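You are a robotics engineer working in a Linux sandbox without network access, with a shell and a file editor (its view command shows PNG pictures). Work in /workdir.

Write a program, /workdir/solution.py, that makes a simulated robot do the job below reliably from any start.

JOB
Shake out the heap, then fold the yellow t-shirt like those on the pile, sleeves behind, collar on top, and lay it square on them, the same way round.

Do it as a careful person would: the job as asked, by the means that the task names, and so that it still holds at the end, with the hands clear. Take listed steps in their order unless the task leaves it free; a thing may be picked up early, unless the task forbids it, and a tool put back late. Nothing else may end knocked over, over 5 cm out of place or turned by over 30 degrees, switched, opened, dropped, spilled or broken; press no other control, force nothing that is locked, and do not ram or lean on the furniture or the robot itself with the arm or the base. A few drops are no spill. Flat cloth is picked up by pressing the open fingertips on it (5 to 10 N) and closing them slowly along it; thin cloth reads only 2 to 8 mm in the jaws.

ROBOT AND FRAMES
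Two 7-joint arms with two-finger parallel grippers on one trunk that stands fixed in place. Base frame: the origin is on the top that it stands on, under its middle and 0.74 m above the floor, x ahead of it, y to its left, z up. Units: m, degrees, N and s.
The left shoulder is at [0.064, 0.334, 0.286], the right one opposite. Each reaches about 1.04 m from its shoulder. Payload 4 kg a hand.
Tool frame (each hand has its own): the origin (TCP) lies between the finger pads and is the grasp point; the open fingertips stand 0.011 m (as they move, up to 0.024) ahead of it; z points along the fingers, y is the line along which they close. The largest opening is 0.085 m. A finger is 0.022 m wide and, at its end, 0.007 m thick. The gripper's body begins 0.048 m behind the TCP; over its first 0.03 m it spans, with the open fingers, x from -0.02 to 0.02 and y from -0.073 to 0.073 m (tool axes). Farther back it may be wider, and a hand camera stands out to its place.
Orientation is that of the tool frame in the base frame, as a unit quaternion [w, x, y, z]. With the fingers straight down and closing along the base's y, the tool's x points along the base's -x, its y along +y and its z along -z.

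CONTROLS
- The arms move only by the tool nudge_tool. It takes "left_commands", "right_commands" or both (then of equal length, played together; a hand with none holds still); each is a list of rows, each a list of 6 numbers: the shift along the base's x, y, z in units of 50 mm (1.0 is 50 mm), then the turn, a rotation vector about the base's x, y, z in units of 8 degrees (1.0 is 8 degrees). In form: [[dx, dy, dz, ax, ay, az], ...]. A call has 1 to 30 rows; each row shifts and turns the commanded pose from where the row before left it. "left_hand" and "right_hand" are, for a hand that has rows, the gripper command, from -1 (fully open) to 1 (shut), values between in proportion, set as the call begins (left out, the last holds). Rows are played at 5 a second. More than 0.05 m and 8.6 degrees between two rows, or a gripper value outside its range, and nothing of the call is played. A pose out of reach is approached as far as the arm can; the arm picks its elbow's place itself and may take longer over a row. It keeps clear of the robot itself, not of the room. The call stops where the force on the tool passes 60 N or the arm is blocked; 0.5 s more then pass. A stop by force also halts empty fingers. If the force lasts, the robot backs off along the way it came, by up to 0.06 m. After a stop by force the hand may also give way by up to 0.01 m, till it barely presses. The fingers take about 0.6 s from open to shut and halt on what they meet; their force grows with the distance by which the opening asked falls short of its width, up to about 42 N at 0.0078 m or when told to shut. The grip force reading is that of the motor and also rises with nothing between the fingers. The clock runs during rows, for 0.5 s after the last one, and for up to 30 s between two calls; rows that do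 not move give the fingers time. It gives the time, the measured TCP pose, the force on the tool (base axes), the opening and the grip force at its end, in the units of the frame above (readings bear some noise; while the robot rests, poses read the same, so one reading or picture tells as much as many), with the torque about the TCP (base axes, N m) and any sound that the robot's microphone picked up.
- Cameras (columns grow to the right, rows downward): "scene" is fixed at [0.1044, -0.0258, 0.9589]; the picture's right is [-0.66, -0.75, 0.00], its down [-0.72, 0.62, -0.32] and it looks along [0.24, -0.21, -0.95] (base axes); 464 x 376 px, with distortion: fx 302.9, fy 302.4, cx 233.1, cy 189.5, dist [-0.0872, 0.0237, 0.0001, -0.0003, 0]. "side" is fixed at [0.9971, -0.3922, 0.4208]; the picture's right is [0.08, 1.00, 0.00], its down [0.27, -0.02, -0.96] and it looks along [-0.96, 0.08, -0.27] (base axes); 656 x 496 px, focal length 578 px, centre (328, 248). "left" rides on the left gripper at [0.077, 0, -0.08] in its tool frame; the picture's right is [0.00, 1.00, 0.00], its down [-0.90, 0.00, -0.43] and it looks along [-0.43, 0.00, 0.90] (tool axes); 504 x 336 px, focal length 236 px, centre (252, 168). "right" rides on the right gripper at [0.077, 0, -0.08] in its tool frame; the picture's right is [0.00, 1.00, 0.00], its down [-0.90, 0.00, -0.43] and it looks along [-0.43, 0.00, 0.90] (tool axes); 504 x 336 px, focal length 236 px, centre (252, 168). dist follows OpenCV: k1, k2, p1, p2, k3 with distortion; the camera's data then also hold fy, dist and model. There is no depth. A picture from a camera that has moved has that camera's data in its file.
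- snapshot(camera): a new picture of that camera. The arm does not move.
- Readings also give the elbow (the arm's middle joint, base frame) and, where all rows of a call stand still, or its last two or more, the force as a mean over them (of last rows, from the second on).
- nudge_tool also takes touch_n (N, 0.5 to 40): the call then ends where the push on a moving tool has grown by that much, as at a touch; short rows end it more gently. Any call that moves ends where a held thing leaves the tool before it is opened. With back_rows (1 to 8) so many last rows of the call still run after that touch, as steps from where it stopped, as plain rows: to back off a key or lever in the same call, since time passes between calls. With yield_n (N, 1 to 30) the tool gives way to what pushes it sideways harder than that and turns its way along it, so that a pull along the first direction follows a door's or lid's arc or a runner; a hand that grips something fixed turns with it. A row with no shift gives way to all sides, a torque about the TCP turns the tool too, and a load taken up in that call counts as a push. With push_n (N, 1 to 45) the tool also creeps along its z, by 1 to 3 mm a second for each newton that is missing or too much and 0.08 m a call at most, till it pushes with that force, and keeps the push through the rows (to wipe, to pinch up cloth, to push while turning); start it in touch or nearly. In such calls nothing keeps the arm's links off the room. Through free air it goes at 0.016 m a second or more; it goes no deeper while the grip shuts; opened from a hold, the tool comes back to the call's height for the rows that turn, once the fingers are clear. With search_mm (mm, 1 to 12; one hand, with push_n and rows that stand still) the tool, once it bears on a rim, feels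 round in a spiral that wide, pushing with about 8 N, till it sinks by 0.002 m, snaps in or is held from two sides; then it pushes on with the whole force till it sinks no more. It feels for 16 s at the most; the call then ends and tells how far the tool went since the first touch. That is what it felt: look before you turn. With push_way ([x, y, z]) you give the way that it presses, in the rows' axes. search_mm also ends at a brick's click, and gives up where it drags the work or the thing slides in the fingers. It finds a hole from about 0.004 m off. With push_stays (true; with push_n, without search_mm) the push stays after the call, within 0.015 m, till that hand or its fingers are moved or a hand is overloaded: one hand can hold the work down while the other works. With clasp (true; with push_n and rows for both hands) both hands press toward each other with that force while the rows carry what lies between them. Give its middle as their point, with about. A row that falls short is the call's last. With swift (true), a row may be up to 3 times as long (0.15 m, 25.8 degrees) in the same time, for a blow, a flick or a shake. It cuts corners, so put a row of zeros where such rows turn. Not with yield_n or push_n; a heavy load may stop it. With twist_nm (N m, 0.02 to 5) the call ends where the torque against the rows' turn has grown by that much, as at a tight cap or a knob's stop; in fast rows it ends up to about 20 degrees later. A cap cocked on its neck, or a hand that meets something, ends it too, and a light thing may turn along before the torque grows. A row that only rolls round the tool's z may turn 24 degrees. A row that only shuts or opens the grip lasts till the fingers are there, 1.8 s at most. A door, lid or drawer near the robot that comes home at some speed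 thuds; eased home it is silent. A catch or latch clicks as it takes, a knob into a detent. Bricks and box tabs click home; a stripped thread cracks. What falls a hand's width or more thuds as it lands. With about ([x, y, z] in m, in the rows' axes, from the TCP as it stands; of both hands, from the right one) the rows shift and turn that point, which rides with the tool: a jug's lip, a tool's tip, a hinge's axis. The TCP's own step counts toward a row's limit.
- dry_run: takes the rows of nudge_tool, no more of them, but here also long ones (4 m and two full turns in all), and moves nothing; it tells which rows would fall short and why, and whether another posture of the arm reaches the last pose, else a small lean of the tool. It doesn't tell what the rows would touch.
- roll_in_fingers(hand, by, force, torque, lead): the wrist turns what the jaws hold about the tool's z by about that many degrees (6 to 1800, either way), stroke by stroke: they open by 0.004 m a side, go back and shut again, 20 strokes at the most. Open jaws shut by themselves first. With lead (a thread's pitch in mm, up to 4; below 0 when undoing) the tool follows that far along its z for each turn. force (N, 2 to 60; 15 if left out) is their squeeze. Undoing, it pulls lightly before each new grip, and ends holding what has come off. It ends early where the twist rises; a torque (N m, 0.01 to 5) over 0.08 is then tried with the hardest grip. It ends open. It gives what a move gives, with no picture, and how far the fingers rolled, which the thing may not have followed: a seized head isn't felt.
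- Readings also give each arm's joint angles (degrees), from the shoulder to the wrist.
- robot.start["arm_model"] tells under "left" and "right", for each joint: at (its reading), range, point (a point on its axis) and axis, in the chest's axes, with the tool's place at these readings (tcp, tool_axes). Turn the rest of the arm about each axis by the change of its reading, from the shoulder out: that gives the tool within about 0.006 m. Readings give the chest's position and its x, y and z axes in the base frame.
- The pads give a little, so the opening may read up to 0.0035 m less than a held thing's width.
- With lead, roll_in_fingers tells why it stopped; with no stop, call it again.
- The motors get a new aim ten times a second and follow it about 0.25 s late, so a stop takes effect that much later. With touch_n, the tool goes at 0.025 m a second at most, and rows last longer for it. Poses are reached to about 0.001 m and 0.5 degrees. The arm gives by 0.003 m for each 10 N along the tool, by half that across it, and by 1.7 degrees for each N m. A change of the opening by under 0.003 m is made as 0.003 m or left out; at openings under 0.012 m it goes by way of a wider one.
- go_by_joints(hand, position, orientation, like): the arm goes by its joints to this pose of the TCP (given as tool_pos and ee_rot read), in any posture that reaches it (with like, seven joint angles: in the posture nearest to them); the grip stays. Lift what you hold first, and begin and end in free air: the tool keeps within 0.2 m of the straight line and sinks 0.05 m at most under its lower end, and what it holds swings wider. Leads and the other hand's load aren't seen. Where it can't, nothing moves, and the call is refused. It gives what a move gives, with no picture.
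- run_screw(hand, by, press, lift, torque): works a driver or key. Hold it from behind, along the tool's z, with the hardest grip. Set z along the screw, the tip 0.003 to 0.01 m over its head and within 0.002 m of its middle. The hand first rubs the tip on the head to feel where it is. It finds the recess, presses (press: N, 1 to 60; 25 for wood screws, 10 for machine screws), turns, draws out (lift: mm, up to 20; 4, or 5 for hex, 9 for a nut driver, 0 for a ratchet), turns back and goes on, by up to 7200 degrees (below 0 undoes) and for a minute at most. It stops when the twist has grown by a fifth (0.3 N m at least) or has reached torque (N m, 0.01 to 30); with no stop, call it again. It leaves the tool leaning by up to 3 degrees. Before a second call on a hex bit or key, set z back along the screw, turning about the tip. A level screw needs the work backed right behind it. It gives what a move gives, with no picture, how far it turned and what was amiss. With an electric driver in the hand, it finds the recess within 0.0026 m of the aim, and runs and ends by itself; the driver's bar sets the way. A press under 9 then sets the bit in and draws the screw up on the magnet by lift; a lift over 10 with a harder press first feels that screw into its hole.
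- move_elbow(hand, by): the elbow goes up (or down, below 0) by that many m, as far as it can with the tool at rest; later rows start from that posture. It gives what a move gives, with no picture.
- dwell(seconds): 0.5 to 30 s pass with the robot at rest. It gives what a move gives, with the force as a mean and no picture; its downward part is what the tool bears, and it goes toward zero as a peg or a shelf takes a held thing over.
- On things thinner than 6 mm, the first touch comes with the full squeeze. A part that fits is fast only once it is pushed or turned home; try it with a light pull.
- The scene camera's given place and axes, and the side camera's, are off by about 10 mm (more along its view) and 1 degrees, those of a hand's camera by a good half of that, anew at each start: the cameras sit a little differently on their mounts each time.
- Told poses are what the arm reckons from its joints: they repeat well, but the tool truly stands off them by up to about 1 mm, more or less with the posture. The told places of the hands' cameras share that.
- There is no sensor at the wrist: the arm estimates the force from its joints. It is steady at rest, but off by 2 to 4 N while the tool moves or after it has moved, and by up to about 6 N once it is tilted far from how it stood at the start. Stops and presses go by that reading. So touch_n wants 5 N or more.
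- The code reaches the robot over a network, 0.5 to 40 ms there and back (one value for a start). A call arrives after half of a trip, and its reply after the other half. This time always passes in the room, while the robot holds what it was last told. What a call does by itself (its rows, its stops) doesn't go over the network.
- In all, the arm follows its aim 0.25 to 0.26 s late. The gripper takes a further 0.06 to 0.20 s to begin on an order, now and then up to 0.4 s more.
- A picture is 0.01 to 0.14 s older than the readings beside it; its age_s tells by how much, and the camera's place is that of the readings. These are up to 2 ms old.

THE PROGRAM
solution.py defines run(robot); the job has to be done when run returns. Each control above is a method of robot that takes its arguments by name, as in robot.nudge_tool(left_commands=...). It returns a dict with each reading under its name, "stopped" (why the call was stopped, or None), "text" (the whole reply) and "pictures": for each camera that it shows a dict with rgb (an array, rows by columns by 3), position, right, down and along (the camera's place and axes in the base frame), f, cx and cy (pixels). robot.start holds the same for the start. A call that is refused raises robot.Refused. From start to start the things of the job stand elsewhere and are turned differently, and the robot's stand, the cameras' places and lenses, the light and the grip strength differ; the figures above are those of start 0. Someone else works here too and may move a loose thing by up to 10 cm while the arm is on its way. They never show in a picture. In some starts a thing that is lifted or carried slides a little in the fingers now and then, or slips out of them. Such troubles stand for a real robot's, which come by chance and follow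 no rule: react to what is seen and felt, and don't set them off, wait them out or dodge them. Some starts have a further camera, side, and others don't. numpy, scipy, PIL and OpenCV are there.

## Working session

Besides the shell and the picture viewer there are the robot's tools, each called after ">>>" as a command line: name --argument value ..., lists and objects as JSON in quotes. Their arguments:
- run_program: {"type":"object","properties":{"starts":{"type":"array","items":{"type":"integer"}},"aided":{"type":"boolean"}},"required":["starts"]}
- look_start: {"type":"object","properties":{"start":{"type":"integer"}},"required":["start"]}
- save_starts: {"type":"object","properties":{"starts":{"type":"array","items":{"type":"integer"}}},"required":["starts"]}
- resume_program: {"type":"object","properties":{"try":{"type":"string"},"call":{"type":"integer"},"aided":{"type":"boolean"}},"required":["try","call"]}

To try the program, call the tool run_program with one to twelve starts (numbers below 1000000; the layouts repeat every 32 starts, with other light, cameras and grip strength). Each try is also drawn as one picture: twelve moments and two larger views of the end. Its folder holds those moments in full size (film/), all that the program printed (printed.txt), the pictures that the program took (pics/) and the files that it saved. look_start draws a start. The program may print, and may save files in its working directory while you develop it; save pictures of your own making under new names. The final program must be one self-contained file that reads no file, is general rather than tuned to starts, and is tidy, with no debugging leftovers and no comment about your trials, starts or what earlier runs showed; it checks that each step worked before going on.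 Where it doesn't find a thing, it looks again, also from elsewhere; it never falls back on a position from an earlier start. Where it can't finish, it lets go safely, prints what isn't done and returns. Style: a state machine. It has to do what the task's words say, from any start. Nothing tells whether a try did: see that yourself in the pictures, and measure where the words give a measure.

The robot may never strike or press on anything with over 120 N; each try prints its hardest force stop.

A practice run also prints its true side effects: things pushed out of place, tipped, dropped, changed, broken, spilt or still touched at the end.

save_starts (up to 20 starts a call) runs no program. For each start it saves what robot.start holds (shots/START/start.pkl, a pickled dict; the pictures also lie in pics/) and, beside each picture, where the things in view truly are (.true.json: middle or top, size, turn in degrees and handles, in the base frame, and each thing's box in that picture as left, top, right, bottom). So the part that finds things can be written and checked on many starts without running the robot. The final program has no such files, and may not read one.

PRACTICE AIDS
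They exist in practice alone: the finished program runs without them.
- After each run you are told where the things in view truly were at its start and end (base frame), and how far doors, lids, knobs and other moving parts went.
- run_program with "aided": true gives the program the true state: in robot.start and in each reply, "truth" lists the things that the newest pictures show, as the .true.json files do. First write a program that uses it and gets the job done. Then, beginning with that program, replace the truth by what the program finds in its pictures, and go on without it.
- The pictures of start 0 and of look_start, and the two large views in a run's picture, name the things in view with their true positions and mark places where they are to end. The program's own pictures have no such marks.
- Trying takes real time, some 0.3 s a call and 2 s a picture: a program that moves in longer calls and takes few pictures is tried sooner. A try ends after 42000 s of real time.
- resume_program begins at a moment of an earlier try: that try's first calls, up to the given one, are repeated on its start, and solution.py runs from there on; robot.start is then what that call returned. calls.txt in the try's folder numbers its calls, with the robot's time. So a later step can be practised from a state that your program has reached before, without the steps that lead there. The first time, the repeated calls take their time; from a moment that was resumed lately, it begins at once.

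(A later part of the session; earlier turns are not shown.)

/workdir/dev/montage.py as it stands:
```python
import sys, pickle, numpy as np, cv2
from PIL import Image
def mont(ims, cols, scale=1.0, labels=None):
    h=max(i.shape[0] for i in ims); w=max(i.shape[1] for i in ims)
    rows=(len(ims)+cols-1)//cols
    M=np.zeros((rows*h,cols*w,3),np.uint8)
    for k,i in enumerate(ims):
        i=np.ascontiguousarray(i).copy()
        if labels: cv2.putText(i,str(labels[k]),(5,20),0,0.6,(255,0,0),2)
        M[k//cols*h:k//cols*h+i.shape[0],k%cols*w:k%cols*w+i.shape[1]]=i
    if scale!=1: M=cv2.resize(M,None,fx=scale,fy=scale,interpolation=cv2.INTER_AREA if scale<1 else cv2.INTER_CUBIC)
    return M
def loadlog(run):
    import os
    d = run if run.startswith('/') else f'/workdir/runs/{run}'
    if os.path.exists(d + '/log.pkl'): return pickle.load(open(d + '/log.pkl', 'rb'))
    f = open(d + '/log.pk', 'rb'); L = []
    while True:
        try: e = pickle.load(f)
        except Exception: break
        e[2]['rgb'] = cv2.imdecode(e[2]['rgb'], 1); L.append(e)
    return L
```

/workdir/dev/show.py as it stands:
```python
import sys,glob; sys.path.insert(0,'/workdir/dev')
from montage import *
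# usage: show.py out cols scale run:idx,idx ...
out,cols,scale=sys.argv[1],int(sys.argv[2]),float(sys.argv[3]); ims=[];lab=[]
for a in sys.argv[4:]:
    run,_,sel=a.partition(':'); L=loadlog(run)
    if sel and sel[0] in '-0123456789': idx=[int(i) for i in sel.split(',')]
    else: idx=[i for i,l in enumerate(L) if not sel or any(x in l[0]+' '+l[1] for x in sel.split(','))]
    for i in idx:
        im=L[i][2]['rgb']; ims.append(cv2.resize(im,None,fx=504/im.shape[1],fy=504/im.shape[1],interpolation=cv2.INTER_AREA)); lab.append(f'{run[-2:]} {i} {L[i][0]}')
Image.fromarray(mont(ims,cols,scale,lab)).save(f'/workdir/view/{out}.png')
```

```bash
cd /workdir; sed -n 800,1200p dev/final.py; cat dev/cfg_real.py; cat dev/tail.py
```

```text
        tension = self.arms.tension()
        if tension > limit:
            self.span -= min((tension - limit / 2) / CLOTH_STIFFNESS, 0.03)

    def lay_out(self):
        arms = self.arms
        yaws = {hand: arms.pose(hand)[3] for hand in HANDS}
        arms.shake(HANDS, 0.09)
        way = [self.over_front(*point, yaws) for point in
               [(0.63, 0.41, 25), (0.62, 0.27, 15), (0.5, 0.17, 5), (0.36, 0.11, -5), (0.215, 0.06, -22)]]
        way[-1]["right"][2] = 0.03
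        arms.move({hand: [places[hand] for places in way] for hand in HANDS}, step=0.07)
        arms.expect_hold(*HANDS)
        line = Frame((arms.pose("left")[:2] + arms.pose("right")[:2]) / 2, 0)
        arms.grip(["right"], 0.03)
        arms.move({"right": [arms.pose("right") + pose(0.02, -0.03, 0.05), self.clear_of_table("right"),
                             self.TABLE_VIEW]}, {"right": OPEN})
        arms.unwind(["right"])
        shirt = self.see_shirt()
        outlines = {"both": BY_TIPS, "right": BY_HEM_CORNER_AND_TIP, "left": BY_HEM_CORNER_AND_TIP * [-1, 1]}
        fits = {tip: shirt.fit(outline, line) for tip, outline in outlines.items()}
        tip = min(fits, key=lambda key: fits[key][0])
        misfit, frame = fits[tip]
        if misfit > 0.011:
            raise Setback("the laid shirt shows no known outline")
        if tip == "both":
            self.face_up = self.face_up and not shirt.shows_print(self.pile)
            self.targets = {hand: (frame.xy((HEM[0] * SIGN[hand], TIP[1])), frame.heading + 45 * SIGN[hand])
                            for hand in HANDS}
            return State.TAKE_HEM
        self.face_up = shirt.shows_print(self.pile)
        self.targets = {OTHER[tip]: (frame.xy(outlines[tip][3]), frame.heading - 28 * SIGN[tip])}
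        if tip == "right":
            self.targets["right"] = (frame.xy(outlines[tip][-1] + (0.02, 0.03)), frame.heading - 90)
        return State.TAKE_TIPS

    def release_left(self):
        if self.arms.holds("left"):
            self.arms.grip(["left"], 0.03)

    def take_corners(self, place_for, via, slack=None):
        """Pinch the target corners, after a second look at each from just above it."""
        def places():
            return {hand: place_for(hand, self.on_table(point - 0.013 * unit(outward)), outward)
                    for hand, (point, outward) in self.targets.items()}

        self.aim(dict.fromkeys(self.targets, self.shirt), 0.07)
        self.arms.hover(places(), 0.038, via, height=0.08)
        self.aim({hand: Shirt(self.arms.look(hand), 0.005) for hand in self.targets}, 0.035)
        self.arms.pinch(places(), slack)

    def aim(self, shirts, radius):
        for hand, (point, outward) in self.targets.items():
            corner = shirts[hand].corner(point, outward, radius)
            if corner is None:
                raise Setback("a corner is not where it should be")
            self.targets[hand] = corner, outward

    @staticmethod
    def on_table(point):
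        return np.array([min(point[0], TABLE_FRONT - 0.018), max(point[1], TABLE_RIGHT + 0.018)])

    def take_tips(self):
        arms = self.arms
        if self.visits[State.TAKE_TIPS] > 3:
            raise Setback("taking the sleeve tips does not bare the hem")
        if "left" in self.targets:
            self.release_left()
        self.take_corners(pinch_pose, {hand: [self.clear_of_table(hand)] for hand in self.targets})
        arms.expect_hold(*HANDS)
        here = {hand: arms.pose(hand) for hand in HANDS}
        self.span = np.clip(np.linalg.norm(here["left"][:2] - here["right"][:2]), 0.4, 0.46)
        self.spread({hand: [raised(here[hand], 0.12)] for hand in HANDS}, {hand: here[hand][3] for hand in HANDS})
        return State.LAY_OUT

    def take_hem(self):
        arms = self.arms
        self.release_left()
        across = self.targets["left"][0] - self.targets["right"][0]
        hem = Frame((0, 0), nearest_angle(heading_of(across) - 90, 0))
        self.take_corners(lambda hand, point, _: pose(*point, 0, hem.heading - 45 * SIGN[hand]),
                          {hand: [self.clear_of_table(hand)] for hand in HANDS},
                          {hand: -0.012 * SIGN[hand] * hem.axes[0] for hand in HANDS})
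        arms.expect_hold(*HANDS)
        left, right = arms.pose("left")[:2], arms.pose("right")[:2]
        if not 0.25 < np.linalg.norm(left - right) < 0.34:
            raise Setback("the corners taken are not those of the hem")
        hem, self.span = Frame((left + right) / 2, hem.heading), 2 * HEM[0] - 0.044
        up = self.by_hem(hem, [(-0.02, 0.18, 70, 10, 0)])
        aloft = self.by_hem(self.workplace().shifted(0, 0.39), [(0, 0.5, 90, 35, 0)])
        if abs(hem.heading) > 45:
            turning = self.by_hem(Frame((0.42, -0.08), hem.heading / 2), [(0, 0.42, 90, 15, 0)])
            up = {hand: up[hand] + turning[hand] for hand in HANDS}
        arms.move({hand: up[hand] + aloft[hand] for hand in HANDS}, step=0.08)
        arms.shake(HANDS, 0.07)
        self.ease_span(4)
        return State.TURN_OVER if self.face_up else State.DRAPE

    def by_hem(self, frame, way):
        """Paths of the hands that hold the hem: rows of v, z, inward yaw, lean and extra width."""
        return {hand: [frame.pose(SIGN[hand] * (self.span / 2 + wider), v, z, -yaw * SIGN[hand], 0, lean)
                       for v, z, yaw, lean, wider in way] for hand in HANDS}

    def turn_over(self):
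        arms = self.arms
        frame = Frame((0.36, -0.11), 75)
        turning = self.by_hem(Frame((0.43, -0.02), 40), [(0, 0.48, 90, 30, 0)])
        laying = self.by_hem(frame, [(0.25, 0.4, 85, 35, 0), (0.26, 0.29, 85, 20, 0), (0.18, 0.14, 95, 0, 0),
                                     (0.09, 0.06, 105, -15, 0), (0.035, 0.02, 110, -25, -0.003)])
        arms.move({hand: turning[hand] + laying[hand] for hand in HANDS}, step=0.07)
        arms.expect_hold(*HANDS)
        arms.let_go(self.by_hem(frame, [(0.025, 0.024, 110, -27, 0.008), (0, 0.02, 110, -27, 0.024),
                                        (0, 0.1, 110, -27, 0.024)]))
        self.step_back()
        self.see_shirt()
        hem = frame.shifted(0, 0, 180)
        self.targets = {hand: (hem.xy((HEM[0] * SIGN[hand], 0)), hem.heading + 45 * SIGN[hand]) for hand in HANDS}
        self.face_up = False
        return State.TAKE_HEM

    def drape(self):
        arms, frame = self.arms, self.workplace()
        arms.move(self.by_hem(frame, [(0.52, 0.48, 90, 35, 0), (0.51, 0.28, 90, 15, 0), (0.38, 0.16, 100, 0, 0),
                                      (0.2, 0.08, 120, -15, 0), (0.1, 0.045, 135, -25, 0),
                                      (0.035, 0.018, 135, -33, -0.003)]), step=0.07)
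        arms.expect_hold(*HANDS)
        arms.let_go(self.by_hem(frame, [(0.025, 0.024, 135, -33, 0.008), (0.007, 0.02, 135, -36, 0.022),
                                        (0.01, 0.045, 135, -36, 0.019), (0.05, 0.12, 135, -33, 0.01)]))
        self.step_back()
        self.see_pile()
        shirt = self.see_shirt()
        body = shirt.body_frame(frame.heading)
        widths = [np.ptp(shirt.span(body, v)) for v in np.arange(0.04, 0.25, 0.03)]
        if min(widths) < 0.32 or max(widths) > 0.38:
            raise Setback("the shirt does not lie flat")
        cuffs = {hand: self.cuff(body, SIGN[hand]) for hand in HANDS}
        self.face_up = shirt.shows_print(self.pile)
        if not self.face_up and min(u for u, _ in cuffs.values()) > 0.205:
            return State.FOLD_LEFT
        self.targets = {hand: (body.xy((u * SIGN[hand], v)), body.heading + 75 * SIGN[hand])
                        for hand, (u, v) in cuffs.items()}
        return State.TAKE_TIPS

    # ---- folding

    def cuff(self, body, sign):
        """How far out (u) a sleeve reaches, at the place (v) where it is best pinched."""
        uv = body.uv(self.shirt.points[self.shirt.points[:, 0] < TABLE_FRONT + 0.01]) * [sign, 1]
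        uv = uv[uv[:, 1] > ARMPIT[1]]
        if len(uv) == 0:
            raise Setback("the shirt is shorter than it should be")
        v = uv[np.argmax(uv @ [0.97, 0.24]), 1] - 0.022
        return (self.shirt.span(body, v) * sign).max(), v

    def fold_left(self):
        self.fold_side(1)
        return State.FOLD_RIGHT

    def fold_right(self):
        self.fold_side(-1)
        return State.FOLD_HALF

    def fold_side(self, sign):
        """Fold one side in: the left hand takes its hem corner and the right hand its cuff."""
        arms, shirt = self.arms, self.shirt
        body = shirt.body_frame(self.workplace().heading)
        stations = np.arange(0.04, 0.25, 0.01)
        half_width = np.polyfit(stations, [np.ptp(shirt.span(body, v)) / 2 for v in stations], 1)
        strip = self.pile.size[0] + 0.004
        flap = HEM[0] - strip / 2
        holds = {"left": ((shirt.span(body, 0.035) * sign).max(), 0.028), "right": self.cuff(body, sign)}
        # Leans along the shirt, at the start and at the end, that keep the two arms apart.
        leans = {"left": (-15, -15), "right": (0, 0)} if sign > 0 else {"left": (-27, -12), "right": (0, -12)}
        starts, folds, strokes = {}, {}, {}
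        for hand, (edge, v) in holds.items():
            half = np.polyval(half_width, v)
            # The second flap makes up for half of what the first one left too wide or too narrow.
            crease = half - (flap if sign > 0 else (flap + 2 * half - strip) / 2)
            start = edge - 0.004
            while self.pile.gap(body.xy((sign * start, v))) < 0.034 and start > half + 0.01:
                start -= 0.005
            end = 2 * crease - start + 0.011
            arch = min(0.04, 0.02 + 0.15 * (start - end))
            way = [(start, 0, 0), (start - 0.008, 0.7 * arch, 0), (start - 0.03, arch, 7), (end + 0.02, arch, 35),
                   (end, 0.018, 35), (end - 0.012, 0.026, 35), (end - 0.03, 0.032, 35), (end - 0.03, 0.12, 35)]
            path = [body.pose(sign * u, v, z, 0, sign * lean, np.interp(lean, (0, 35), leans[hand]))
                    for u, z, lean in way]
            starts[hand], folds[hand], strokes[hand] = path[0], path[1:5], path[5:]
        arms.hover(starts, 0.036, {"left": [body.pose(0.2, 0.1, 0.22, 0, 0, -15)],
                                   "right": [body.pose(0.15 * sign, 0.37, 0.3)]})
        arms.pinch(starts)
        arms.expect_hold(*HANDS)
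        arms.move(folds, step=0.04, turn=8)
        arms.let_go(strokes)
        self.step_back()
        shirt = self.see_shirt()
        body = shirt.body_frame(body.heading)
        reach = max((shirt.span(body, v) * sign).max() for v in np.arange(0.02, 0.39, 0.02))
        if reach > (strip if sign < 0 else strip + flap) / 2 + 0.025:
            raise Setback("the side has not stayed folded in")

    def fold_half(self):
        arms, shirt = self.arms, self.shirt
        body = shirt.body_frame(self.workplace().heading)
        right_edge, left_edge = shirt.span(body, 0.025)
        body = body.shifted((left_edge + right_edge) / 2, 0)
        half = (left_edge - right_edge) / 2 - 0.024
        start = leaned_into_reach("right", body.pose(-half, 0.006, 0, -90, -12), body.heading + 90)
        lean = body.axes[0] @ start[4:]

        def paths(frame, way):
            return {hand: [frame.pose(SIGN[hand] * (half + wider), v, z, -90, lean_u, lean_v)
                           for v, z, lean_u, lean_v, wider in way] for hand in HANDS}

        above, down = (paths(body, [row]) for row in [(0.12, 0.25, lean, 0, 0), (0.006, 0, lean, 0, 0)])
        starts = {hand: down[hand][0] for hand in HANDS}
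        arms.hover(starts, 0.04, above)
        arms.pinch(starts)
        arms.expect_hold(*HANDS)
        # Lifting the hem straight up draws the collar in from over the table's edge.
        arms.move(paths(body, [(0.012, 0.05, lean, 0, 0.002), (0.02, 0.165, lean, 0, 0.004),
                               (0.06, 0.165, lean, 0, 0.004), (0.24, 0.135, 0, 0, 0.004)]), step=0.045, turn=8)
        arms.expect_hold(*HANDS)
        # The hem is laid a little short of the shoulders, so that a finger can get at each half.
        shoulders = self.shoulder_frame(body)
        arms.move(paths(shoulders, [(-0.085, 0.09, 0, -5, 0.004), (-0.043, 0.035, 0, -15, 0.004)]),
                  step=0.045, turn=8)
        arms.let_go(paths(shoulders, [(-0.031, 0.036, 0, -15, 0.004), (-0.006, 0.034, 0, -10, 0.004),
                                      (-0.006, 0.13, 0, 0, 0.004)]))
        self.step_back(self.PACKET_VIEW)
        self.see_shirt(0.01)
        self.visits[State.STACK] = 0
        return State.STACK

    def shoulder_frame(self, body):
        """The frame between the strip's shoulders, as the hands see them on their way."""
        return shoulder_line(np.vstack([Shirt(self.arms.look(hand), 0.006).points for hand in HANDS]), body, 0.3)

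    # ---- stacking

    def stack(self):
        arms, pile = self.arms, self.see_pile()
        packet, size = rectangle(self.shirt.points, self.workplace().heading)
        if np.abs(size - pile.size).max() > 0.05:
            raise Setback("the packet has not the size of those on the pile")
        grip = shoulder_line(self.shirt.points, packet, 0).shifted(0, -0.031)
        hanging = size[1] / 2 + packet.uv(grip.origin)[1] - 0.021

        def paths(frame, way):
            """Rows of v, z and the right hand's inward lean."""
            return {hand: [leaned_into_reach(hand, frame.pose(sign * SHOULDER_U, v, z, 90, lean if sign < 0 else -5, -4),
                                             frame.heading) for v, z, lean in way] for hand, sign in SIGN.items()}

        starts = {hand: path[0] for hand, path in paths(grip, [(0, 0.004, 8)]).items()}
        arms.hover(starts, 0.042, paths(grip, [(0, 0.22, 8)]))
        arms.pinch(starts)
        arms.expect_hold(*HANDS)
        arms.move(paths(grip, [(-0.01, 0.06, 10), (-0.06, 0.14, 12), (-0.13, 0.18, 15)]), step=0.045, turn=8)
        arms.expect_hold(*HANDS)
        left_behind = grip.uv(np.vstack([Shirt(arms.look(hand), 0.006).points for hand in HANDS]))
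        if (np.abs(left_behind) < (0.12, 0.03)).all(axis=1).sum() > 300:
            if self.visits[State.STACK] > 2:
                raise Setback("the packet's lower half does not come along")
            arms.move(paths(grip, [(-0.06, 0.1, 12), (-0.012, 0.035, 10)]), step=0.045, turn=8)
            arms.let_go(paths(grip, [(0, 0.036, 10), (0.025, 0.034, 10), (0.025, 0.13, 10)]))
            self.step_back(self.PACKET_VIEW)
            self.see_shirt(0.01)
            return State.STACK
        far = pile.frame.shifted(0, size[1] / 2)
        up, over = paths(grip, [(-0.15, 0.29, 20)]), paths(far, [(0.008, 0.3, 22), (0.008, PILE_TOP + hanging + 0.005, 22)])
        arms.move({hand: up[hand] + over[hand] for hand in HANDS}, step=0.05)
        arms.expect_hold(*HANDS)
        arms.move(paths(far, [(-part * hanging, PILE_TOP + 0.025 + (1 - part) ** 0.85 * (hanging - 0.02), 22)
                              for part in (0.25, 0.5, 0.75, 1)]), step=0.035, turn=8)
        arms.let_go(paths(far, [(-hanging - 0.02, 0.064, 22), (-hanging - 0.06, 0.062, 22),
                                (-hanging - 0.06, 0.15, 22)]), 0.034)
        return State.INSPECT

    def inspect(self):
        self.step_back()
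        pile = self.pile
        shirt = Shirt(self.arms.look("left"), PILE_TOP + 0.008)
        if shirt.area < 0.02:
            raise Setback("the shirt is not on the pile")
        edges = np.percentile(pile.frame.uv(shirt.points), [0.2, 99.8], axis=0)
        if np.abs(edges - [-pile.size / 2, pile.size / 2]).max() > 0.025 or not shirt.shows_print():
            raise Setback("the shirt does not lie square on the pile")
        return State.DONE

    # ---- setbacks

    def recover(self):
        arms = self.arms
        holding = [hand for hand in HANDS if arms.holds(hand)]
        if not holding:
            return State.SURVEY
        self.holder, self.grabs, self.drop = self.holder if self.holder in holding else holding[0], 1, 0.48
        free = OTHER[self.holder]
        arms.move({hand: [self.clear_of_table(hand)] for hand in HANDS}, {free: OPEN})
        arms.move({self.holder: [level(self.holder, HANG_X, 0.1 * SIGN[self.holder], 0.6, lean=60)],
                   free: [level(free, 0.5, 0.3 * SIGN[free], 0.35, lean=60)]})
        arms.raise_elbows(HANDS)
        return State.REGRASP

    def put_down(self):
        """Lower whatever is held onto the table, let go of it and lift the hands clear."""
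        arms = self.arms
        try:
            holding = [hand for hand in HANDS if arms.holds(hand)]
            if holding:
                sides = {hand: 0.12 if len(holding) == 2 else 0 if hand in holding else 0.3 for hand in HANDS}
                arms.move({hand: [self.clear_of_table(hand)] + [pose(0.38, -0.13 + sides[hand] * SIGN[hand], z)
                                                                for z in (0.45, 0.1 if hand in holding else 0.3)]
                           for hand in HANDS})
            arms.grip(HANDS, OPEN)
            self.step_back()
        except Setback as setback:
            print(f"While letting go: {setback}.")


def run(robot):
    Job(robot).run()
def WATCH(state, k):
    if state.name == 'STACK': return _CAMS + ['left', 'right']
    return True
def HALT(job):
    real = _time.time() - job.arms.robot.t0
    return (job.state.name == 'RECOVER' and (real > 4500 or 'STACK' in job.seen)) or (real > 9500 and job.state.value < State.FOLD_HALF.value)
def SETUP(job):
    global _CAMS
    _CAMS = [c for c in job.arms.robot.cams if c in ('side', 'scene')]


# ======================================================== debug tail (not part of the deliverable)
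import os, pickle, time as _time, traceback
_LOG = open('log.txt', 'w')
_PK = open('log.pk', 'wb')
def say(*a): print(*a, file=_LOG, flush=True)
class Halt(Exception): pass
class Spy:
    def __init__(s, robot):
        s.r = robot; s.start = robot.start; s.Refused = robot.Refused; s.n = 0; s.t0 = _time.time(); s.log = []; s.job = None; s.last = robot.start; s.cams = list(robot.start['pictures']) or ['side', 'scene']
    def note(s, name, r, k):
        s.n += 1; s.last = r; a = Arms(s); a.readings = r
        extra = ' '.join(f'{x}={k[x]:.2g}' for x in k if x.endswith(('_hand', '_n')))
        rows = max([len(k[x]) for x in k if x.endswith('commands')] or [0])
        say(s.n, s.job.state.name, name, rows, extra, 't', r.get('time'), 'real %.0f' % (_time.time() - s.t0), 'stop', r.get('stopped'))
        for h in HANDS:
            p = a.pose(h); say('     ', h[0], np.round(p[:3], 3).tolist(), np.round(p[3:]).astype(int).tolist(), r.get(h + '_opening'), r.get(h + '_ft_force'), [round(v) for v in r.get(h + '_joint angles')], 'e', np.round(r[h + '_elbow'], 2).tolist())
        for l in r['text'].split('\n'):
            if l and not l.startswith(('time', 'left', 'right', 'chest')): say('      #', l)
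        return r
    def nudge_tool(s, **k):
        r = s.note('nudge', s.r.nudge_tool(**k), k)
        w = WATCH(s.job.state, k)
        for c in (['side' if 'side' in s.cams else 'scene'] if w is True else w or []): s.snapshot(c, 'w')
        return r
    def dwell(s, **k): return s.note('dwell', s.r.dwell(**k), k)
    def go_by_joints(s, **k):
        try: return s.note('joints', s.r.go_by_joints(**k), k)
        except s.Refused as e: s.n += 1; say(s.n, 'REFUSED', e); raise
    def move_elbow(s, **k): return s.note('elbow', s.r.move_elbow(**k), k)
    def snapshot(s, camera, tag=''):
        r = s.r.snapshot(camera=camera); s.n += 1; r = dict(r); truth = r.pop('truth', None)
        say(s.n, 'snap', camera, tag, 'idx', len(s.log))
        for t in truth or []:
            if 'yellow t' in t['name']: say('      truth', t['own_corners'], t['neck'], t['lies_open'], t['top_z'])
            if 'blue t' in t['name'] and camera == 'left': say('      pile', t['centre'], t['yaw'] - 90)
        pickle.dump((s.job.state.name + tag, camera, dict(r['pictures'][camera], rgb=cv2.imencode('.png' if camera in HANDS else '.jpg', r['pictures'][camera]['rgb'])[1]), truth, {k: v for k, v in s.last.items() if k not in ('pictures', 'text')}), _PK); _PK.flush(); s.log.append(0)
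        return r
def _traced(owner, name, show):
    f = owner[name] if isinstance(owner, dict) else getattr(owner, name)
    def g(*a, **k):
        r = f(*a, **k); w = show(r, *a)
        if not (isinstance(w, str) and w == 'ok'): say('   >', name, w)
        return r
    if isinstance(owner, dict): owner[name] = g
    else: setattr(owner, name, g)
_fr = lambda f: '%s %.1f' % (np.round(f.origin, 3).tolist(), f.heading)
_traced(globals(), 'lowest_tail', lambda r, *a: r.round(3))
_traced(globals(), 'rectangle', lambda r, *a: (_fr(r[0]), r[1].round(3)))
_traced(Shirt, 'fit', lambda r, *a: (round(r[0], 4), _fr(r[1]), 'print', len(a[0].bluish)))
_traced(Shirt, 'corner', lambda r, *a: (None if r is None else r.round(3), 'near', np.round(a[1], 3), round(a[2])))
def _prof(sh, f):
    uv = f.uv(sh.points); out = []
    for v in np.arange(0.02, 0.48, 0.05):
        u = uv[np.abs(uv[:, 1] - v) < 0.003, 0]
        if len(u): out.append((int(u.min() * 1000), int(u.max() * 1000)))
    return out
_traced(Shirt, 'body_frame', lambda r, *a: (_fr(r), _prof(a[0], r), 'print', len(a[0].bluish)))
_traced(globals(), 'shoulder_line', lambda r, *a: _fr(r))
_traced(globals(), 'lowest_pixel', lambda r, *a: None if r is None else r.round(1))
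_traced(Job, 'cuff', lambda r, *a: np.round(r, 3))
_traced(Arms, '_misses', lambda r, *a: 'ok' if r[-1] < 0.006 else 'SHORT %.3f at %d of %d' % (r[-1], np.argmin(r), len(r) - 1))
class SpiedJob(Job):
    def step(s):
        say('STATE', s.state.name, 't', s.arms.time, 'face_up', s.face_up, 'span', s.span, 'grabs', s.grabs)
        if os.environ.get('STORE'): s.arms.robot.r.job = {k: (v.name if k == 'state' else (v.frame.origin, v.frame.heading, v.size) if k == 'pile' and v else v) for k, v in s.__dict__.items() if k not in ('arms', 'shirt', 'visits')}; s.arms.robot.r.store(os.environ['STORE'] + '_' + s.state.name)
        s.seen = getattr(s, 'seen', []) + [s.state.name]
        if HALT(s) or s.state.name == os.environ.get('HALT'): raise Halt()
        super().step()
_print = print
def print(*a, **k):
    if 'file' not in k: say('PRINT', *a)
    _print(*a, **k)
def run(robot):
    spy = Spy(robot); job = spy.job = SpiedJob(spy)
    if os.environ.get('RESUME'):
        d = dict(robot.job); d['state'] = State[d['state']]; d['pile'] = d['pile'] and Pile(Frame(*d['pile'][:2]), d['pile'][2]); d['seen'] = []; job.__dict__.update(d)
        job.shirt = Shirt(job.arms.look('right'))
    try:
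        SETUP(job)
        job.run()
    except Halt: print('halted at', job.state.name)
    except Exception: print(traceback.format_exc())
    for c in spy.cams:
        if c in ('side', 'scene'): spy.snapshot(c, 'end')
```

```bash
cd /workdir; ls runs; for r in 014_start0 014_start1; do echo == $r; awk '/STATE FOLD_HALF/{p=1} p' runs/$r/log.txt | cut -c1-230 | head -70; done
```

```text
002_start1
004_start0
005_start0
005_start1
005_start10
005_start12
005_start18
005_start2
005_start20
005_start22
005_start3
005_start4
005_start5
005_start9
006_start0
006_start2
006_start3
006_start9
007_start2
008_start2
009_start2
010_start0
010_start2
010_start3
010_start9
011_start9
012_start9
013_start9
014_start0
014_start1
014_start10
014_start19
014_start2
014_start3
m
m1
m2
m3
m4
m5
t1
== 014_start0
STATE FOLD_HALF t 186.4 face_up False span 0.306 grabs 3
   > body_frame ('[0.086, -0.089] 0.3', [(-95, 90), (-93, 92), (-93, 98), (-97, 96), (-100, 97), (-100, 97), (-100, 93), (-104, 91), (-105, 90), (-91, 72)], 'print', 0)
195 FOLD_HALF nudge 8 left_hand=0.059 right_hand=0.059 t 190.4 real 4208 stop None
      l [0.09, -0.02, 0.069] [-90, 0, -15] 0.0403 [1.8, 5.3, -1.5] [69, 21, -17, 137, 30, 8, -23] e [0.12, 0.19, 0.68]
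      r [0.092, -0.162, 0.07] [-90, 0, -14] 0.0397 [-0.2, -5.4, 1.7] [96, 19, 16, 140, -4, 36, -167] e [0.05, -0.19, 0.68]
196 snap side w idx 108
      truth [[0.143, -0.144, 0.009], [0.098, -0.03, 0.007], [0.462, -0.097, 0.017], [0.465, -0.046, 0.027]] [0.554, -0.106, 0.002] 0.51 0.035
197 FOLD_HALF nudge 2  t 191.3 real 4224 stop None
      l [0.091, -0.019, 0.022] [-90, 0, -15] 0.0403 [1.2, 7.0, -4.6] [84, 29, 1, 140, 33, -5, -26] e [0.09, 0.13, 0.65]
      r [0.093, -0.157, 0.008] [-90, 0, -14] 0.0397 [-0.6, -6.5, 5.6] [93, 32, 14, 142, -14, 21, -157] e [0.05, -0.11, 0.64]
198 snap side w idx 109
      truth [[0.142, -0.146, 0.006], [0.098, -0.03, 0.007], [0.462, -0.097, 0.017], [0.465, -0.047, 0.027]] [0.554, -0.106, 0.002] 0.51 0.033
   > _misses SHORT 0.017 at 2 of 2
199 FOLD_HALF nudge 1  t 192.0 real 4250 stop None
      l [0.091, -0.018, 0.021] [-90, 0, -15] 0.0403 [-0.3, 8.6, -6.4] [84, 29, 2, 140, 33, -5, -26] e [0.09, 0.12, 0.65]
      r [0.092, -0.158, 0.006] [-89, 0, -14] 0.0397 [-0.1, -8.3, 9.0] [92, 32, 13, 142, -14, 21, -156] e [0.06, -0.1, 0.64]
200 snap side w idx 110
      truth [[0.141, -0.146, 0.005], [0.098, -0.03, 0.007], [0.462, -0.097, 0.018], [0.464, -0.047, 0.028]] [0.554, -0.106, 0.002] 0.51 0.034
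   > _misses SHORT 0.016 at 2 of 2
201 FOLD_HALF nudge 3 push_n=7 t 193.2 real 4281 stop None
      l [0.091, -0.023, 0.018] [-90, 0, -17] 0.0403 [-0.8, 11.5, 0.0] [87, 30, 6, 141, 32, -10, -25] e [0.08, 0.12, 0.65]
      r [0.092, -0.159, 0.004] [-90, 0, -15] 0.04 [1.4, -9.5, 7.8] [92, 33, 13, 142, -14, 21, -156] e [0.06, -0.1, 0.64]
202 snap side w idx 111
      truth [[0.141, -0.147, 0.004], [0.098, -0.03, 0.007], [0.462, -0.097, 0.018], [0.464, -0.047, 0.028]] [0.554, -0.106, 0.002] 0.51 0.034
203 FOLD_HALF nudge 1 push_n=7 left_hand=1 right_hand=1 t 194.7 real 4318 stop None
      l [0.092, -0.024, 0.018] [-90, 0, -17] 0.0019 [0.9, 12.1, 4.1] [88, 30, 7, 142, 32, -10, -25] e [0.07, 0.12, 0.65]
      r [0.093, -0.16, 0.006] [-90, 0, -15] 0.0025 [1.9, -10.1, 7.2] [93, 33, 14, 142, -13, 22, -157] e [0.06, -0.1, 0.64]
204 snap side w idx 112
      truth [[0.124, -0.15, 0.004], [0.092, -0.029, 0.007], [0.448, -0.101, 0.018], [0.447, -0.05, 0.029]] [0.542, -0.109, 0.002] 0.51 0.035
205 FOLD_HALF nudge 10  t 197.3 real 4379 stop None
      l [0.327, -0.028, 0.147] [-91, 1, -4] 0.0019 [-6.7, 10.0, 27.9] [31, 28, -30, 102, 16, 50, 24] e [0.23, 0.24, 0.66]
      r [0.324, -0.164, 0.119] [-90, -1, -3] 0.0025 [4.9, -9.9, -27.3] [61, 18, 33, 123, -10, 45, -112] e [0.13, -0.22, 0.68]
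206 snap side w idx 113
      truth [[0.307, -0.143, 0.079], [0.319, -0.032, 0.141], [0.41, -0.101, 0.017], [0.408, -0.049, 0.029]] [0.503, -0.109, 0.002] 0.32 0.155
   > _misses SHORT 0.018 at 10 of 10
207 FOLD_HALF nudge 1  t 198.0 real 4399 stop None
      l [0.327, -0.027, 0.152] [-91, 1, -4] 0.0019 [-10.1, 7.3, 54.6] [31, 27, -30, 102, 16, 51, 24] e [0.22, 0.24, 0.66]
      r [0.325, -0.164, 0.124] [-90, -1, -3] 0.0025 [10.7, -7.9, -55.0] [61, 17, 33, 123, -10, 45, -112] e [0.13, -0.22, 0.69]
208 snap side w idx 114
      truth [[0.307, -0.143, 0.084], [0.319, -0.031, 0.146], [0.41, -0.101, 0.017], [0.408, -0.049, 0.029]] [0.503, -0.109, 0.002] 0.32 0.16
   > _misses SHORT 0.021 at 10 of 10
209 snap left  idx 115
      truth [[0.307, -0.143, 0.084], [0.319, -0.031, 0.146], [0.41, -0.101, 0.017], [0.408, -0.049, 0.029]] [0.503, -0.109, 0.002] 0.32 0.16
      pile [0.375, 0.314, 0.031] 0.0
210 snap right  idx 116
      truth [[0.308, -0.143, 0.084], [0.319, -0.031, 0.146], [0.41, -0.101, 0.017], [0.408, -0.049, 0.029]] [0.503, -0.109, 0.002] 0.32 0.16
   > shoulder_line [0.504, -0.101] 0.3
211 FOLD_HALF nudge 5  t 199.0 real 4430 stop stopped in row 2 (left hand): the force on the tool passed its limit at 74 N (the readings are from after the stop) (hand on the other arm); the commanded pose is now the measured one
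      l [0.341, -0.036, 0.152] [-91, 1, -6] 0.0019 [-1.7, 1.7, 12.9] [29, 28, -31, 101, 15, 50, 26] e [0.24, 0.24, 0.66]
      r [0.339, -0.17, 0.127] [-91, -1, -4] 0.0025 [2.1, -4.1, -15.3] [60, 18, 34, 121, -10, 47, -110] e [0.13, -0.22, 0.68]
      # stops so far: 1, the hardest at 74 N
      # stopped in row 2 (left hand): the force on the tool passed its limit at 74 N (the readings are from after the stop) (hand on the other arm); the commanded pose is now the measured one
212 snap side w idx 117
      truth [[0.328, -0.149, 0.084], [0.333, -0.039, 0.145], [0.41, -0.101, 0.017], [0.408, -0.049, 0.028]] [0.503, -0.109, 0.002] 0.3 0.16
PRINT FOLD_HALF: a move was stopped (stopped in row 2 (left hand): the force on the tool passed its limit at 74 N (the readings are from after the stop) (hand on the other arm); the commanded pose is now the measured one).
STATE RECOVER t 199.0 face_up False span 0.306 grabs 3
213 RECOVER nudge 1 left_hand=-1 t 200.2 real 4459 stop None
      l [0.344, -0.038, 0.191] [-92, 1, -9] 0.0853 [-2.9, 5.0, 29.2] [25, 24, -33, 99, 11, 53, 31] e [0.22, 0.26, 0.67]
      r [0.338, -0.172, 0.172] [-91, -2, -6] 0.0025 [4.1, -5.4, -29.2] [62, 15, 35, 115, -5, 57, -116] e [0.12, -0.24, 0.69]
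      # stops so far: 1, the hardest at 74 N
214 snap side w idx 118
      truth [[0.324, -0.156, 0.126], [0.39, -0.093, 0.034], [0.41, -0.101, 0.017], [0.408, -0.048, 0.026]] [0.503, -0.109, 0.002] 0.3 0.181
   > _misses SHORT 0.013 at 1 of 1
215 RECOVER nudge 1  t 201.0 real 4477 stop None
      l [0.343, -0.041, 0.191] [-92, 2, -9] 0.0853 [-5.1, 8.4, 46.2] [26, 24, -33, 99, 12, 52, 30] e [0.22, 0.26, 0.67]
      r [0.338, -0.174, 0.172] [-91, -1, -6] 0.0025 [7.0, -8.6, -46.1] [62, 14, 35, 116, -4, 56, -116] e [0.11, -0.24, 0.69]
      # stops so far: 1, the hardest at 74 N
216 snap side w idx 119
      truth [[0.323, -0.158, 0.127], [0.39, -0.093, 0.033], [0.41, -0.101, 0.017], [0.408, -0.049, 0.026]] [0.503, -0.109, 0.002] 0.3 0.182
   > _misses SHORT 0.013 at 1 of 1
== 014_start1
STATE FOLD_HALF t 171.3 face_up False span 0.306 grabs 3
   > body_frame ('[0.117, -0.054] -4.7', [(-92, 86), (-96, 96), (-98, 98), (-100, 102), (-100, 102), (-100, 102), (-98, 106), (-99, 108), (-91, 100)], 'print', 0)
168 FOLD_HALF nudge 8 left_hand=0.059 right_hand=0.059 t 174.9 real 4294 stop None
      l [0.127, 0.014, 0.068] [-94, -2, -13] 0.0403 [2.8, 7.2, -0.7] [56, 20, -20, 138, 10, 11, 10] e [0.14, 0.21, 0.68]
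      r [0.116, -0.127, 0.069] [-95, 0, -11] 0.0403 [-0.9, -8.4, 2.1] [100, 20, 28, 137, -11, 36, -158] e [0.04, -0.18, 0.68]
169 snap side w idx 93
      truth [[0.16, -0.1, 0.017], [0.144, -0.002, 0.013], [0.474, -0.073, 0.008], [0.466, -0.057, 0.018]] [0.558, -0.118, 0.002] 0.5 0.036
170 FOLD_HALF nudge 2  t 175.9 real 4309 stop None
      l [0.128, 0.014, 0.006] [-95, -1, -13] 0.0403 [6.1, 16.9, 1.8] [68, 32, -6, 142, 15, -6, 7] e [0.15, 0.13, 0.64]
      r [0.116, -0.127, 0.007] [-95, -1, -11] 0.0403 [-4.0, -14.6, 1.9] [91, 32, 19, 139, -21, 22, -148] e [0.06, -0.1, 0.64]
171 snap side w idx 94
      truth [[0.161, -0.1, 0.016], [0.143, -0.004, 0.008], [0.474, -0.073, 0.008], [0.466, -0.057, 0.018]] [0.558, -0.118, 0.002] 0.5 0.036
172 FOLD_HALF nudge 3 push_n=7 t 177.0 real 4338 stop None
      l [0.129, 0.013, 0.004] [-95, -1, -13] 0.0403 [4.6, 15.6, 0.3] [68, 32, -6, 142, 15, -6, 7] e [0.15, 0.12, 0.64]
      r [0.116, -0.127, 0.004] [-95, -1, -11] 0.0409 [-2.6, -13.7, 9.8] [91, 33, 19, 140, -22, 21, -148] e [0.06, -0.1, 0.64]
173 snap side w idx 95
      truth [[0.161, -0.1, 0.015], [0.143, -0.004, 0.008], [0.474, -0.073, 0.008], [0.466, -0.057, 0.018]] [0.558, -0.118, 0.002] 0.5 0.036
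174 FOLD_HALF nudge 1 push_n=7 left_hand=1 right_hand=1 t 182.6 real 4517 stop None
      l [0.129, 0.012, 0.004] [-95, -1, -13] 0.0068 [4.9, 16.5, 3.5] [68, 32, -6, 142, 15, -7, 7] e [0.15, 0.12, 0.64]
      r [0.117, -0.127, 0.005] [-95, -1, -11] 0.0023 [-1.9, -16.1, 10.0] [91, 33, 19, 139, -22, 22, -148] e [0.06, -0.1, 0.64]
175 snap side w idx 96
      truth [[0.144, -0.099, 0.013], [0.13, -0.008, 0.009], [0.461, -0.074, 0.008], [0.453, -0.058, 0.019]] [0.545, -0.12, 0.002] 0.49 0.036
176 FOLD_HALF nudge 11  t 185.3 real 4597 stop None
      l [0.366, -0.011, 0.144] [-96, 1, -4] 0.0068 [-0.4, 19.4, 19.5] [35, 28, -17, 99, 8, 51, 42] e [0.22, 0.22, 0.66]
      r [0.349, -0.148, 0.122] [-96, -1, -1] 0.0023 [1.5, -18.8, -19.2] [60, 21, 36, 119, -16, 46, -110] e [0.14, -0.2, 0.68]
177 snap side w idx 97
      truth [[0.356, -0.112, 0.107], [0.366, -0.032, 0.144], [0.416, -0.07, 0.008], [0.408, -0.053, 0.019]] [0.498, -0.118, 0.002] 0.28 0.171
   > _misses SHORT 0.014 at 11 of 11
178 FOLD_HALF nudge 1  t 187.6 real 4652 stop None
      l [0.362, -0.008, 0.143] [-95, 0, -3] 0.0068 [1.7, 24.9, 32.8] [10, 40, -59, 99, 38, 60, 14] e [0.32, 0.29, 0.61]
      r [0.347, -0.15, 0.128] [-95, 0, -1] 0.0023 [-0.4, -24.2, -34.2] [61, 19, 36, 119, -14, 47, -111] e [0.14, -0.21, 0.68]
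179 snap side w idx 98
      truth [[0.354, -0.114, 0.112], [0.362, -0.028, 0.143], [0.416, -0.07, 0.008], [0.408, -0.053, 0.019]] [0.498, -0.118, 0.002] 0.28 0.17
   > _misses SHORT 0.010 at 11 of 11
180 snap left  idx 99
      truth [[0.353, -0.114, 0.113], [0.362, -0.028, 0.143], [0.416, -0.07, 0.008], [0.408, -0.053, 0.019]] [0.498, -0.118, 0.002] 0.28 0.17
      pile [0.373, 0.204, 0.031] -6.0
181 snap right  idx 100
      truth [[0.353, -0.114, 0.113], [0.362, -0.028, 0.143], [0.416, -0.07, 0.008], [0.408, -0.053, 0.019]] [0.498, -0.118, 0.002] 0.28 0.17
   > shoulder_line [0.497, -0.091] -4.7
182 FOLD_HALF nudge 4  t 194.4 real 4813 stop None
      l [0.417, -0.008, 0.084] [-95, -5, 1] 0.0068 [-1.7, 28.8, 18.5] [10, 91, -114, 87, 87, 114, -3] e [0.48, 0.27, 0.29]
      r [0.399, -0.154, 0.103] [-96, -5, 2] 0.0023 [1.6, -28.1, -17.4] [-14, 40, -58, 109, 36, 56, -156] e [0.32, -0.4, 0.61]
183 snap side w idx 101
      truth [[0.398, -0.119, 0.09], [0.416, -0.028, 0.083], [0.416, -0.07, 0.008], [0.408, -0.053, 0.019]] [0.498, -0.118, 0.002] 0.27 0.12
   > _misses SHORT 0.086 at 2 of 4
184 FOLD_HALF nudge 4  t 196.1 real 4887 stop None
      l [0.425, -0.013, 0.063] [-95, -7, 5] 0.0068 [-3.0, 19.6, 4.3] [12, 90, -108, 80, 85, 112, 1] e [0.47, 0.26, 0.29]
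      r [0.412, -0.147, 0.096] [-95, -6, 2] 0.0023 [3.2, -18.2, -2.9] [-19, 58, -79, 106, 54, 72, -172] e [0.39, -0.46, 0.52]
185 snap side w idx 102
      truth [[0.41, -0.112, 0.083], [0.424, -0.033, 0.061], [0.416, -0.07, 0.008], [0.408, -0.053, 0.016]] [0.498, -0.118, 0.002] 0.27 0.113
   > _misses SHORT 0.074 at 2 of 4
PRINT FOLD_HALF: a hand did not get where it was sent.
STATE RECOVER t 196.1 face_up False span 0.306 grabs 3
PRINT halted at RECOVER
186 snap scene end idx 103
      truth [[0.41, -0.112, 0.083], [0.424, -0.033, 0.061], [0.416, -0.07, 0.008], [0.408, -0.053, 0.016]] [0.498, -0.118, 0.002] 0.27 0.113
187 snap side end idx 104
      truth [[0.41, -0.112, 0.083], [0.424, -0.033, 0.061], [0.416, -0.07, 0.008], [0.408, -0.053, 0.016]] [0.498, -0.118, 0.002] 0.27 0.113
```

```bash
cd /workdir; for r in 014_start2 014_start10; do echo == $r; awk '/STATE FOLD_HALF/{p=1} /STATE STACK/{p=0} p' runs/$r/log.txt | grep -v "truth\|snap" | cut -c1-200 | head -70; done
```

```text
== 014_start2
STATE FOLD_HALF t 164.4 face_up False span 0.306 grabs 2
   > body_frame ('[0.095, -0.082] -2.3', [(-99, 96), (-101, 102), (-105, 102), (-105, 104), (-103, 106), (-99, 106), (-99, 106), (-99, 108), (-95, 108), (-55, 68)], 'print', 0)
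154 FOLD_HALF nudge 8 left_hand=0.059 right_hand=0.059 t 168.5 real 3790 stop None
      l [0.104, -0.007, 0.07] [-92, -1, -15] 0.0397 [-0.4, 3.3, -0.4] [65, 20, -17, 139, 20, 8, -8] e [0.13, 0.2, 0.68]
      r [0.098, -0.157, 0.07] [-92, -1, -15] 0.0399 [-0.1, -0.1, -0.2] [99, 20, 23, 138, -8, 38, -162] e [0.04, -0.18, 0.68]
156 FOLD_HALF nudge 2  t 169.4 real 3808 stop None
      l [0.105, -0.007, 0.006] [-92, -1, -15] 0.0397 [3.2, -1.6, -0.9] [79, 32, 0, 142, 22, -10, -8] e [0.11, 0.11, 0.64]
      r [0.098, -0.158, 0.006] [-93, -1, -15] 0.0399 [-0.3, -0.5, 0.2] [93, 33, 16, 141, -16, 22, -155] e [0.05, -0.1, 0.64]
158 FOLD_HALF nudge 3 push_n=7 t 170.6 real 3839 stop None
      l [0.106, -0.009, 0.003] [-92, 0, -15] 0.0403 [-0.1, 4.1, 7.0] [80, 33, 2, 142, 21, -11, -8] e [0.1, 0.1, 0.64]
      r [0.099, -0.158, 0.004] [-93, 0, -15] 0.0407 [0.6, -0.4, 8.1] [93, 33, 16, 142, -16, 21, -155] e [0.05, -0.1, 0.64]
160 FOLD_HALF nudge 1 push_n=7 left_hand=1 right_hand=1 t 176.1 real 3996 stop None
      l [0.106, -0.01, 0.005] [-92, 0, -15] 0.008 [2.8, 0.8, 7.2] [80, 33, 1, 142, 21, -10, -8] e [0.11, 0.11, 0.64]
      r [0.099, -0.158, 0.006] [-93, -1, -15] 0.0021 [1.6, -0.8, 7.3] [92, 33, 16, 141, -16, 22, -154] e [0.06, -0.1, 0.64]
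162 FOLD_HALF nudge 11  t 179.6 real 4158 stop None
      l [0.337, -0.01, 0.132] [-92, 0, 0] 0.008 [0.2, -0.4, -2.6] [33, 30, -26, 100, 16, 53, 27] e [0.24, 0.22, 0.65]
      r [0.332, -0.17, 0.133] [-92, 0, 0] 0.0021 [0.0, -0.4, -1.3] [54, 14, 28, 124, -10, 44, -112] e [0.13, -0.25, 0.69]
      pile [0.344, 0.289, 0.031] -18.0
   > shoulder_line [0.501, -0.102] -2.3
166 FOLD_HALF nudge 5  t 182.1 real 4272 stop None
      l [0.46, -0.021, 0.035] [-92, -15, 1] 0.008 [1.4, 0.2, 0.0] [24, 57, -26, 69, 13, 69, 45] e [0.38, 0.19, 0.52]
      r [0.455, -0.179, 0.037] [-92, -15, 1] 0.0021 [-0.5, -0.9, -1.9] [30, 45, 22, 94, -22, 60, -91] e [0.32, -0.18, 0.58]
168 FOLD_HALF nudge 1 left_hand=0.44 right_hand=0.44 t 183.8 real 4310 stop None
      l [0.461, -0.022, 0.035] [-92, -15, 1] 0.0239 [1.4, -0.6, 0.2] [24, 57, -26, 69, 13, 70, 46] e [0.38, 0.19, 0.52]
      r [0.454, -0.179, 0.035] [-92, -15, 1] 0.0239 [0.5, -0.4, -1.2] [30, 45, 22, 95, -22, 60, -90] e [0.32, -0.18, 0.58]
170 FOLD_HALF nudge 4  t 185.2 real 4343 stop None
      l [0.498, -0.024, 0.131] [-92, 0, 0] 0.0239 [-1.1, 2.1, -1.5] [27, 44, -23, 73, 17, 66, 41] e [0.32, 0.2, 0.59]
      r [0.491, -0.182, 0.131] [-92, 0, 0] 0.0239 [0.8, -0.8, -1.4] [38, 31, 28, 98, -17, 55, -96] e [0.24, -0.2, 0.65]
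172 FOLD_HALF nudge 6 left_hand=-1 right_hand=-1 t 187.9 real 4353 stop None
      l [0.329, 0.295, 0.335] [0, 11, 0] 0.0848 [-1.3, -0.2, -2.1] [5, -14, -3, 110, 1, 74, -9] e [-0.04, 0.35, 0.69]
      r [0.4, -0.129, 0.33] [0, 7, 0] 0.0848 [-0.6, -1.2, -1.7] [29, 7, -5, 91, 5, 76, -35] e [0.1, -0.31, 0.7]
== 014_start10
STATE FOLD_HALF t 174.6 face_up False span 0.306 grabs 3
   > body_frame ('[0.114, -0.105] -2.1', [(-92, 96), (-94, 91), (-94, 93), (-94, 95), (-95, 95), (-95, 95), (-93, 92), (-97, 94), (-95, 94)], 'print', 0)
172 FOLD_HALF nudge 8 left_hand=0.059 right_hand=0.059 t 178.8 real 4333 stop None
      l [0.122, -0.033, 0.07] [-92, 0, -18] 0.0403 [0.0, 0.6, 0.0] [62, 22, -18, 137, 33, 5, -18] e [0.14, 0.19, 0.68]
      r [0.118, -0.174, 0.07] [-92, -1, -18] 0.0395 [0.6, -1.7, -0.1] [103, 23, 35, 138, -11, 40, -151] e [0.03, -0.17, 0.67]
174 FOLD_HALF nudge 2  t 179.9 real 4347 stop None
      l [0.123, -0.034, 0.008] [-92, 0, -18] 0.0409 [-1.1, 2.4, 5.0] [78, 33, 4, 140, 33, -13, -16] e [0.11, 0.1, 0.64]
      r [0.118, -0.174, 0.007] [-92, 0, -18] 0.04 [0.9, -3.1, 8.0] [96, 35, 26, 141, -22, 26, -143] e [0.04, -0.09, 0.63]
176 FOLD_HALF nudge 3 push_n=7 t 181.1 real 4373 stop None
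      l [0.124, -0.034, 0.008] [-92, 0, -18] 0.0409 [-0.9, 1.9, 5.3] [79, 34, 4, 140, 32, -13, -16] e [0.11, 0.1, 0.64]
      r [0.118, -0.174, 0.007] [-92, 0, -18] 0.04 [0.2, -3.0, 9.8] [96, 35, 26, 141, -22, 26, -143] e [0.04, -0.09, 0.63]
178 FOLD_HALF nudge 1 push_n=7 left_hand=1 right_hand=1 t 182.3 real 4408 stop None
      l [0.124, -0.035, 0.009] [-92, -1, -18] 0.0025 [0.4, 2.6, 7.2] [78, 33, 4, 140, 33, -13, -16] e [0.11, 0.1, 0.64]
      r [0.118, -0.174, 0.008] [-92, -1, -18] 0.002 [2.4, -3.4, 9.2] [96, 35, 26, 141, -22, 26, -143] e [0.04, -0.09, 0.63]
180 FOLD_HALF nudge 10  t 185.2 real 4478 stop None
      l [0.356, -0.035, 0.131] [-92, 0, 0] 0.0025 [-1.3, 2.1, -0.4] [27, 36, -37, 94, 24, 59, 20] e [0.28, 0.22, 0.63]
      r [0.352, -0.186, 0.133] [-92, 0, 0] 0.002 [-1.4, -1.7, -0.2] [56, 16, 37, 122, -13, 46, -103] e [0.13, -0.23, 0.69]
      pile [0.29, 0.334, 0.031] 29.0
   > shoulder_line [0.514, -0.126] -2.1
184 FOLD_HALF nudge 4  t 186.9 real 4534 stop None
      l [0.474, -0.05, 0.034] [-92, -14, 0] 0.0025 [-0.2, 2.5, -2.2] [23, 62, -35, 61, 22, 74, 39] e [0.4, 0.19, 0.48]
      r [0.468, -0.199, 0.035] [-92, -15, 1] 0.002 [-1.7, -3.7, 2.6] [31, 47, 28, 93, -26, 62, -84] e [0.33, -0.18, 0.57]
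186 FOLD_HALF nudge 1 left_hand=0.44 right_hand=0.44 t 188.1 real 4563 stop None
      l [0.474, -0.05, 0.034] [-92, -15, 0] 0.0244 [-0.2, 2.4, 0.0] [23, 63, -35, 61, 22, 75, 40] e [0.4, 0.19, 0.48]
      r [0.468, -0.199, 0.034] [-92, -15, 1] 0.0241 [-0.5, -3.0, 1.4] [31, 47, 28, 93, -26, 62, -84] e [0.33, -0.18, 0.57]
188 FOLD_HALF nudge 4  t 189.5 real 4589 stop None
      l [0.511, -0.051, 0.13] [-92, 0, 0] 0.0244 [-1.5, 3.3, -1.8] [25, 50, -33, 66, 26, 71, 35] e [0.35, 0.2, 0.56]
      r [0.506, -0.201, 0.13] [-92, 0, 0] 0.0241 [0.5, -4.1, 0.6] [38, 33, 34, 97, -21, 57, -89] e [0.24, -0.19, 0.64]
190 FOLD_HALF nudge 7 left_hand=-1 right_hand=-1 t 192.0 real 4598 stop None
      l [0.298, 0.338, 0.336] [0, 10, 0] 0.0851 [-1.0, 0.4, -0.4] [-13, -19, -6, 112, -4, 76, 8] e [-0.07, 0.3, 0.68]
      r [0.4, -0.129, 0.331] [0, 8, 0] 0.0851 [0.4, -0.2, 0.1] [49, 6, 17, 92, 2, 75, -32] e [0.09, -0.3, 0.7]
```

```bash
cd /workdir; python3 dev/show.py a 2 1.4 014_start0:108,112,114,115; cat dev/clear.py | head -60
```

```text
import sys; sys.path.insert(0,'/workdir/dev')
from kin import *
def chain(h,q):
    x,R,P,A=ARMS[h].fk(q)
    z=R[:,2]
    b=np.r_[P[0][:2],0.0]; sh=np.r_[P[0][:2],0.286]
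    pts=[b,sh,P[3],P[5],x-0.15*z,x]
    return pts,x,R
def samp(pts,n=12): return np.array([a+(b-a)*t for a,b in zip(pts,pts[1:]) for t in np.linspace(0,1,n)])
NM=['base','upper','fore','wrist','grip']
def clearance(ql,qr):
    a,_,_=chain('left',ql); b,_,_=chain('right',qr); A,B=samp(a),samp(b)
    D=np.linalg.norm(A[:,None]-B[None],axis=2); i,j=np.unravel_index(D.argmin(),D.shape)
    return D.min(),NM[i//12],NM[j//12]
if __name__=='__main__':
    import re,glob
    for h in ARMS: print(h,np.round(ARMS[h].fk(ARMS[h].q0)[2],3).tolist(),np.round(ARMS[h].tcp,3),np.degrees(ARMS[h].lim).round().tolist())
    for f in sorted(glob.glob('/workdir/runs/006*/log.txt')):
        L=open(f).read().split('\n'); print(f)
        for i,l in enumerate(L):
            if l.startswith('      l ['):
                q=[np.radians(eval(x[x.rindex('['):])) for x in (l,L[i+1])]
                d=clearance(*q)
                if d[0]<0.25: print('  ',L[i-1][:30],np.round(d[0],3),d[1:],l[8:32],L[i+1][8:32],[x for x in L[i+2:i+4] if '#' in x])
```

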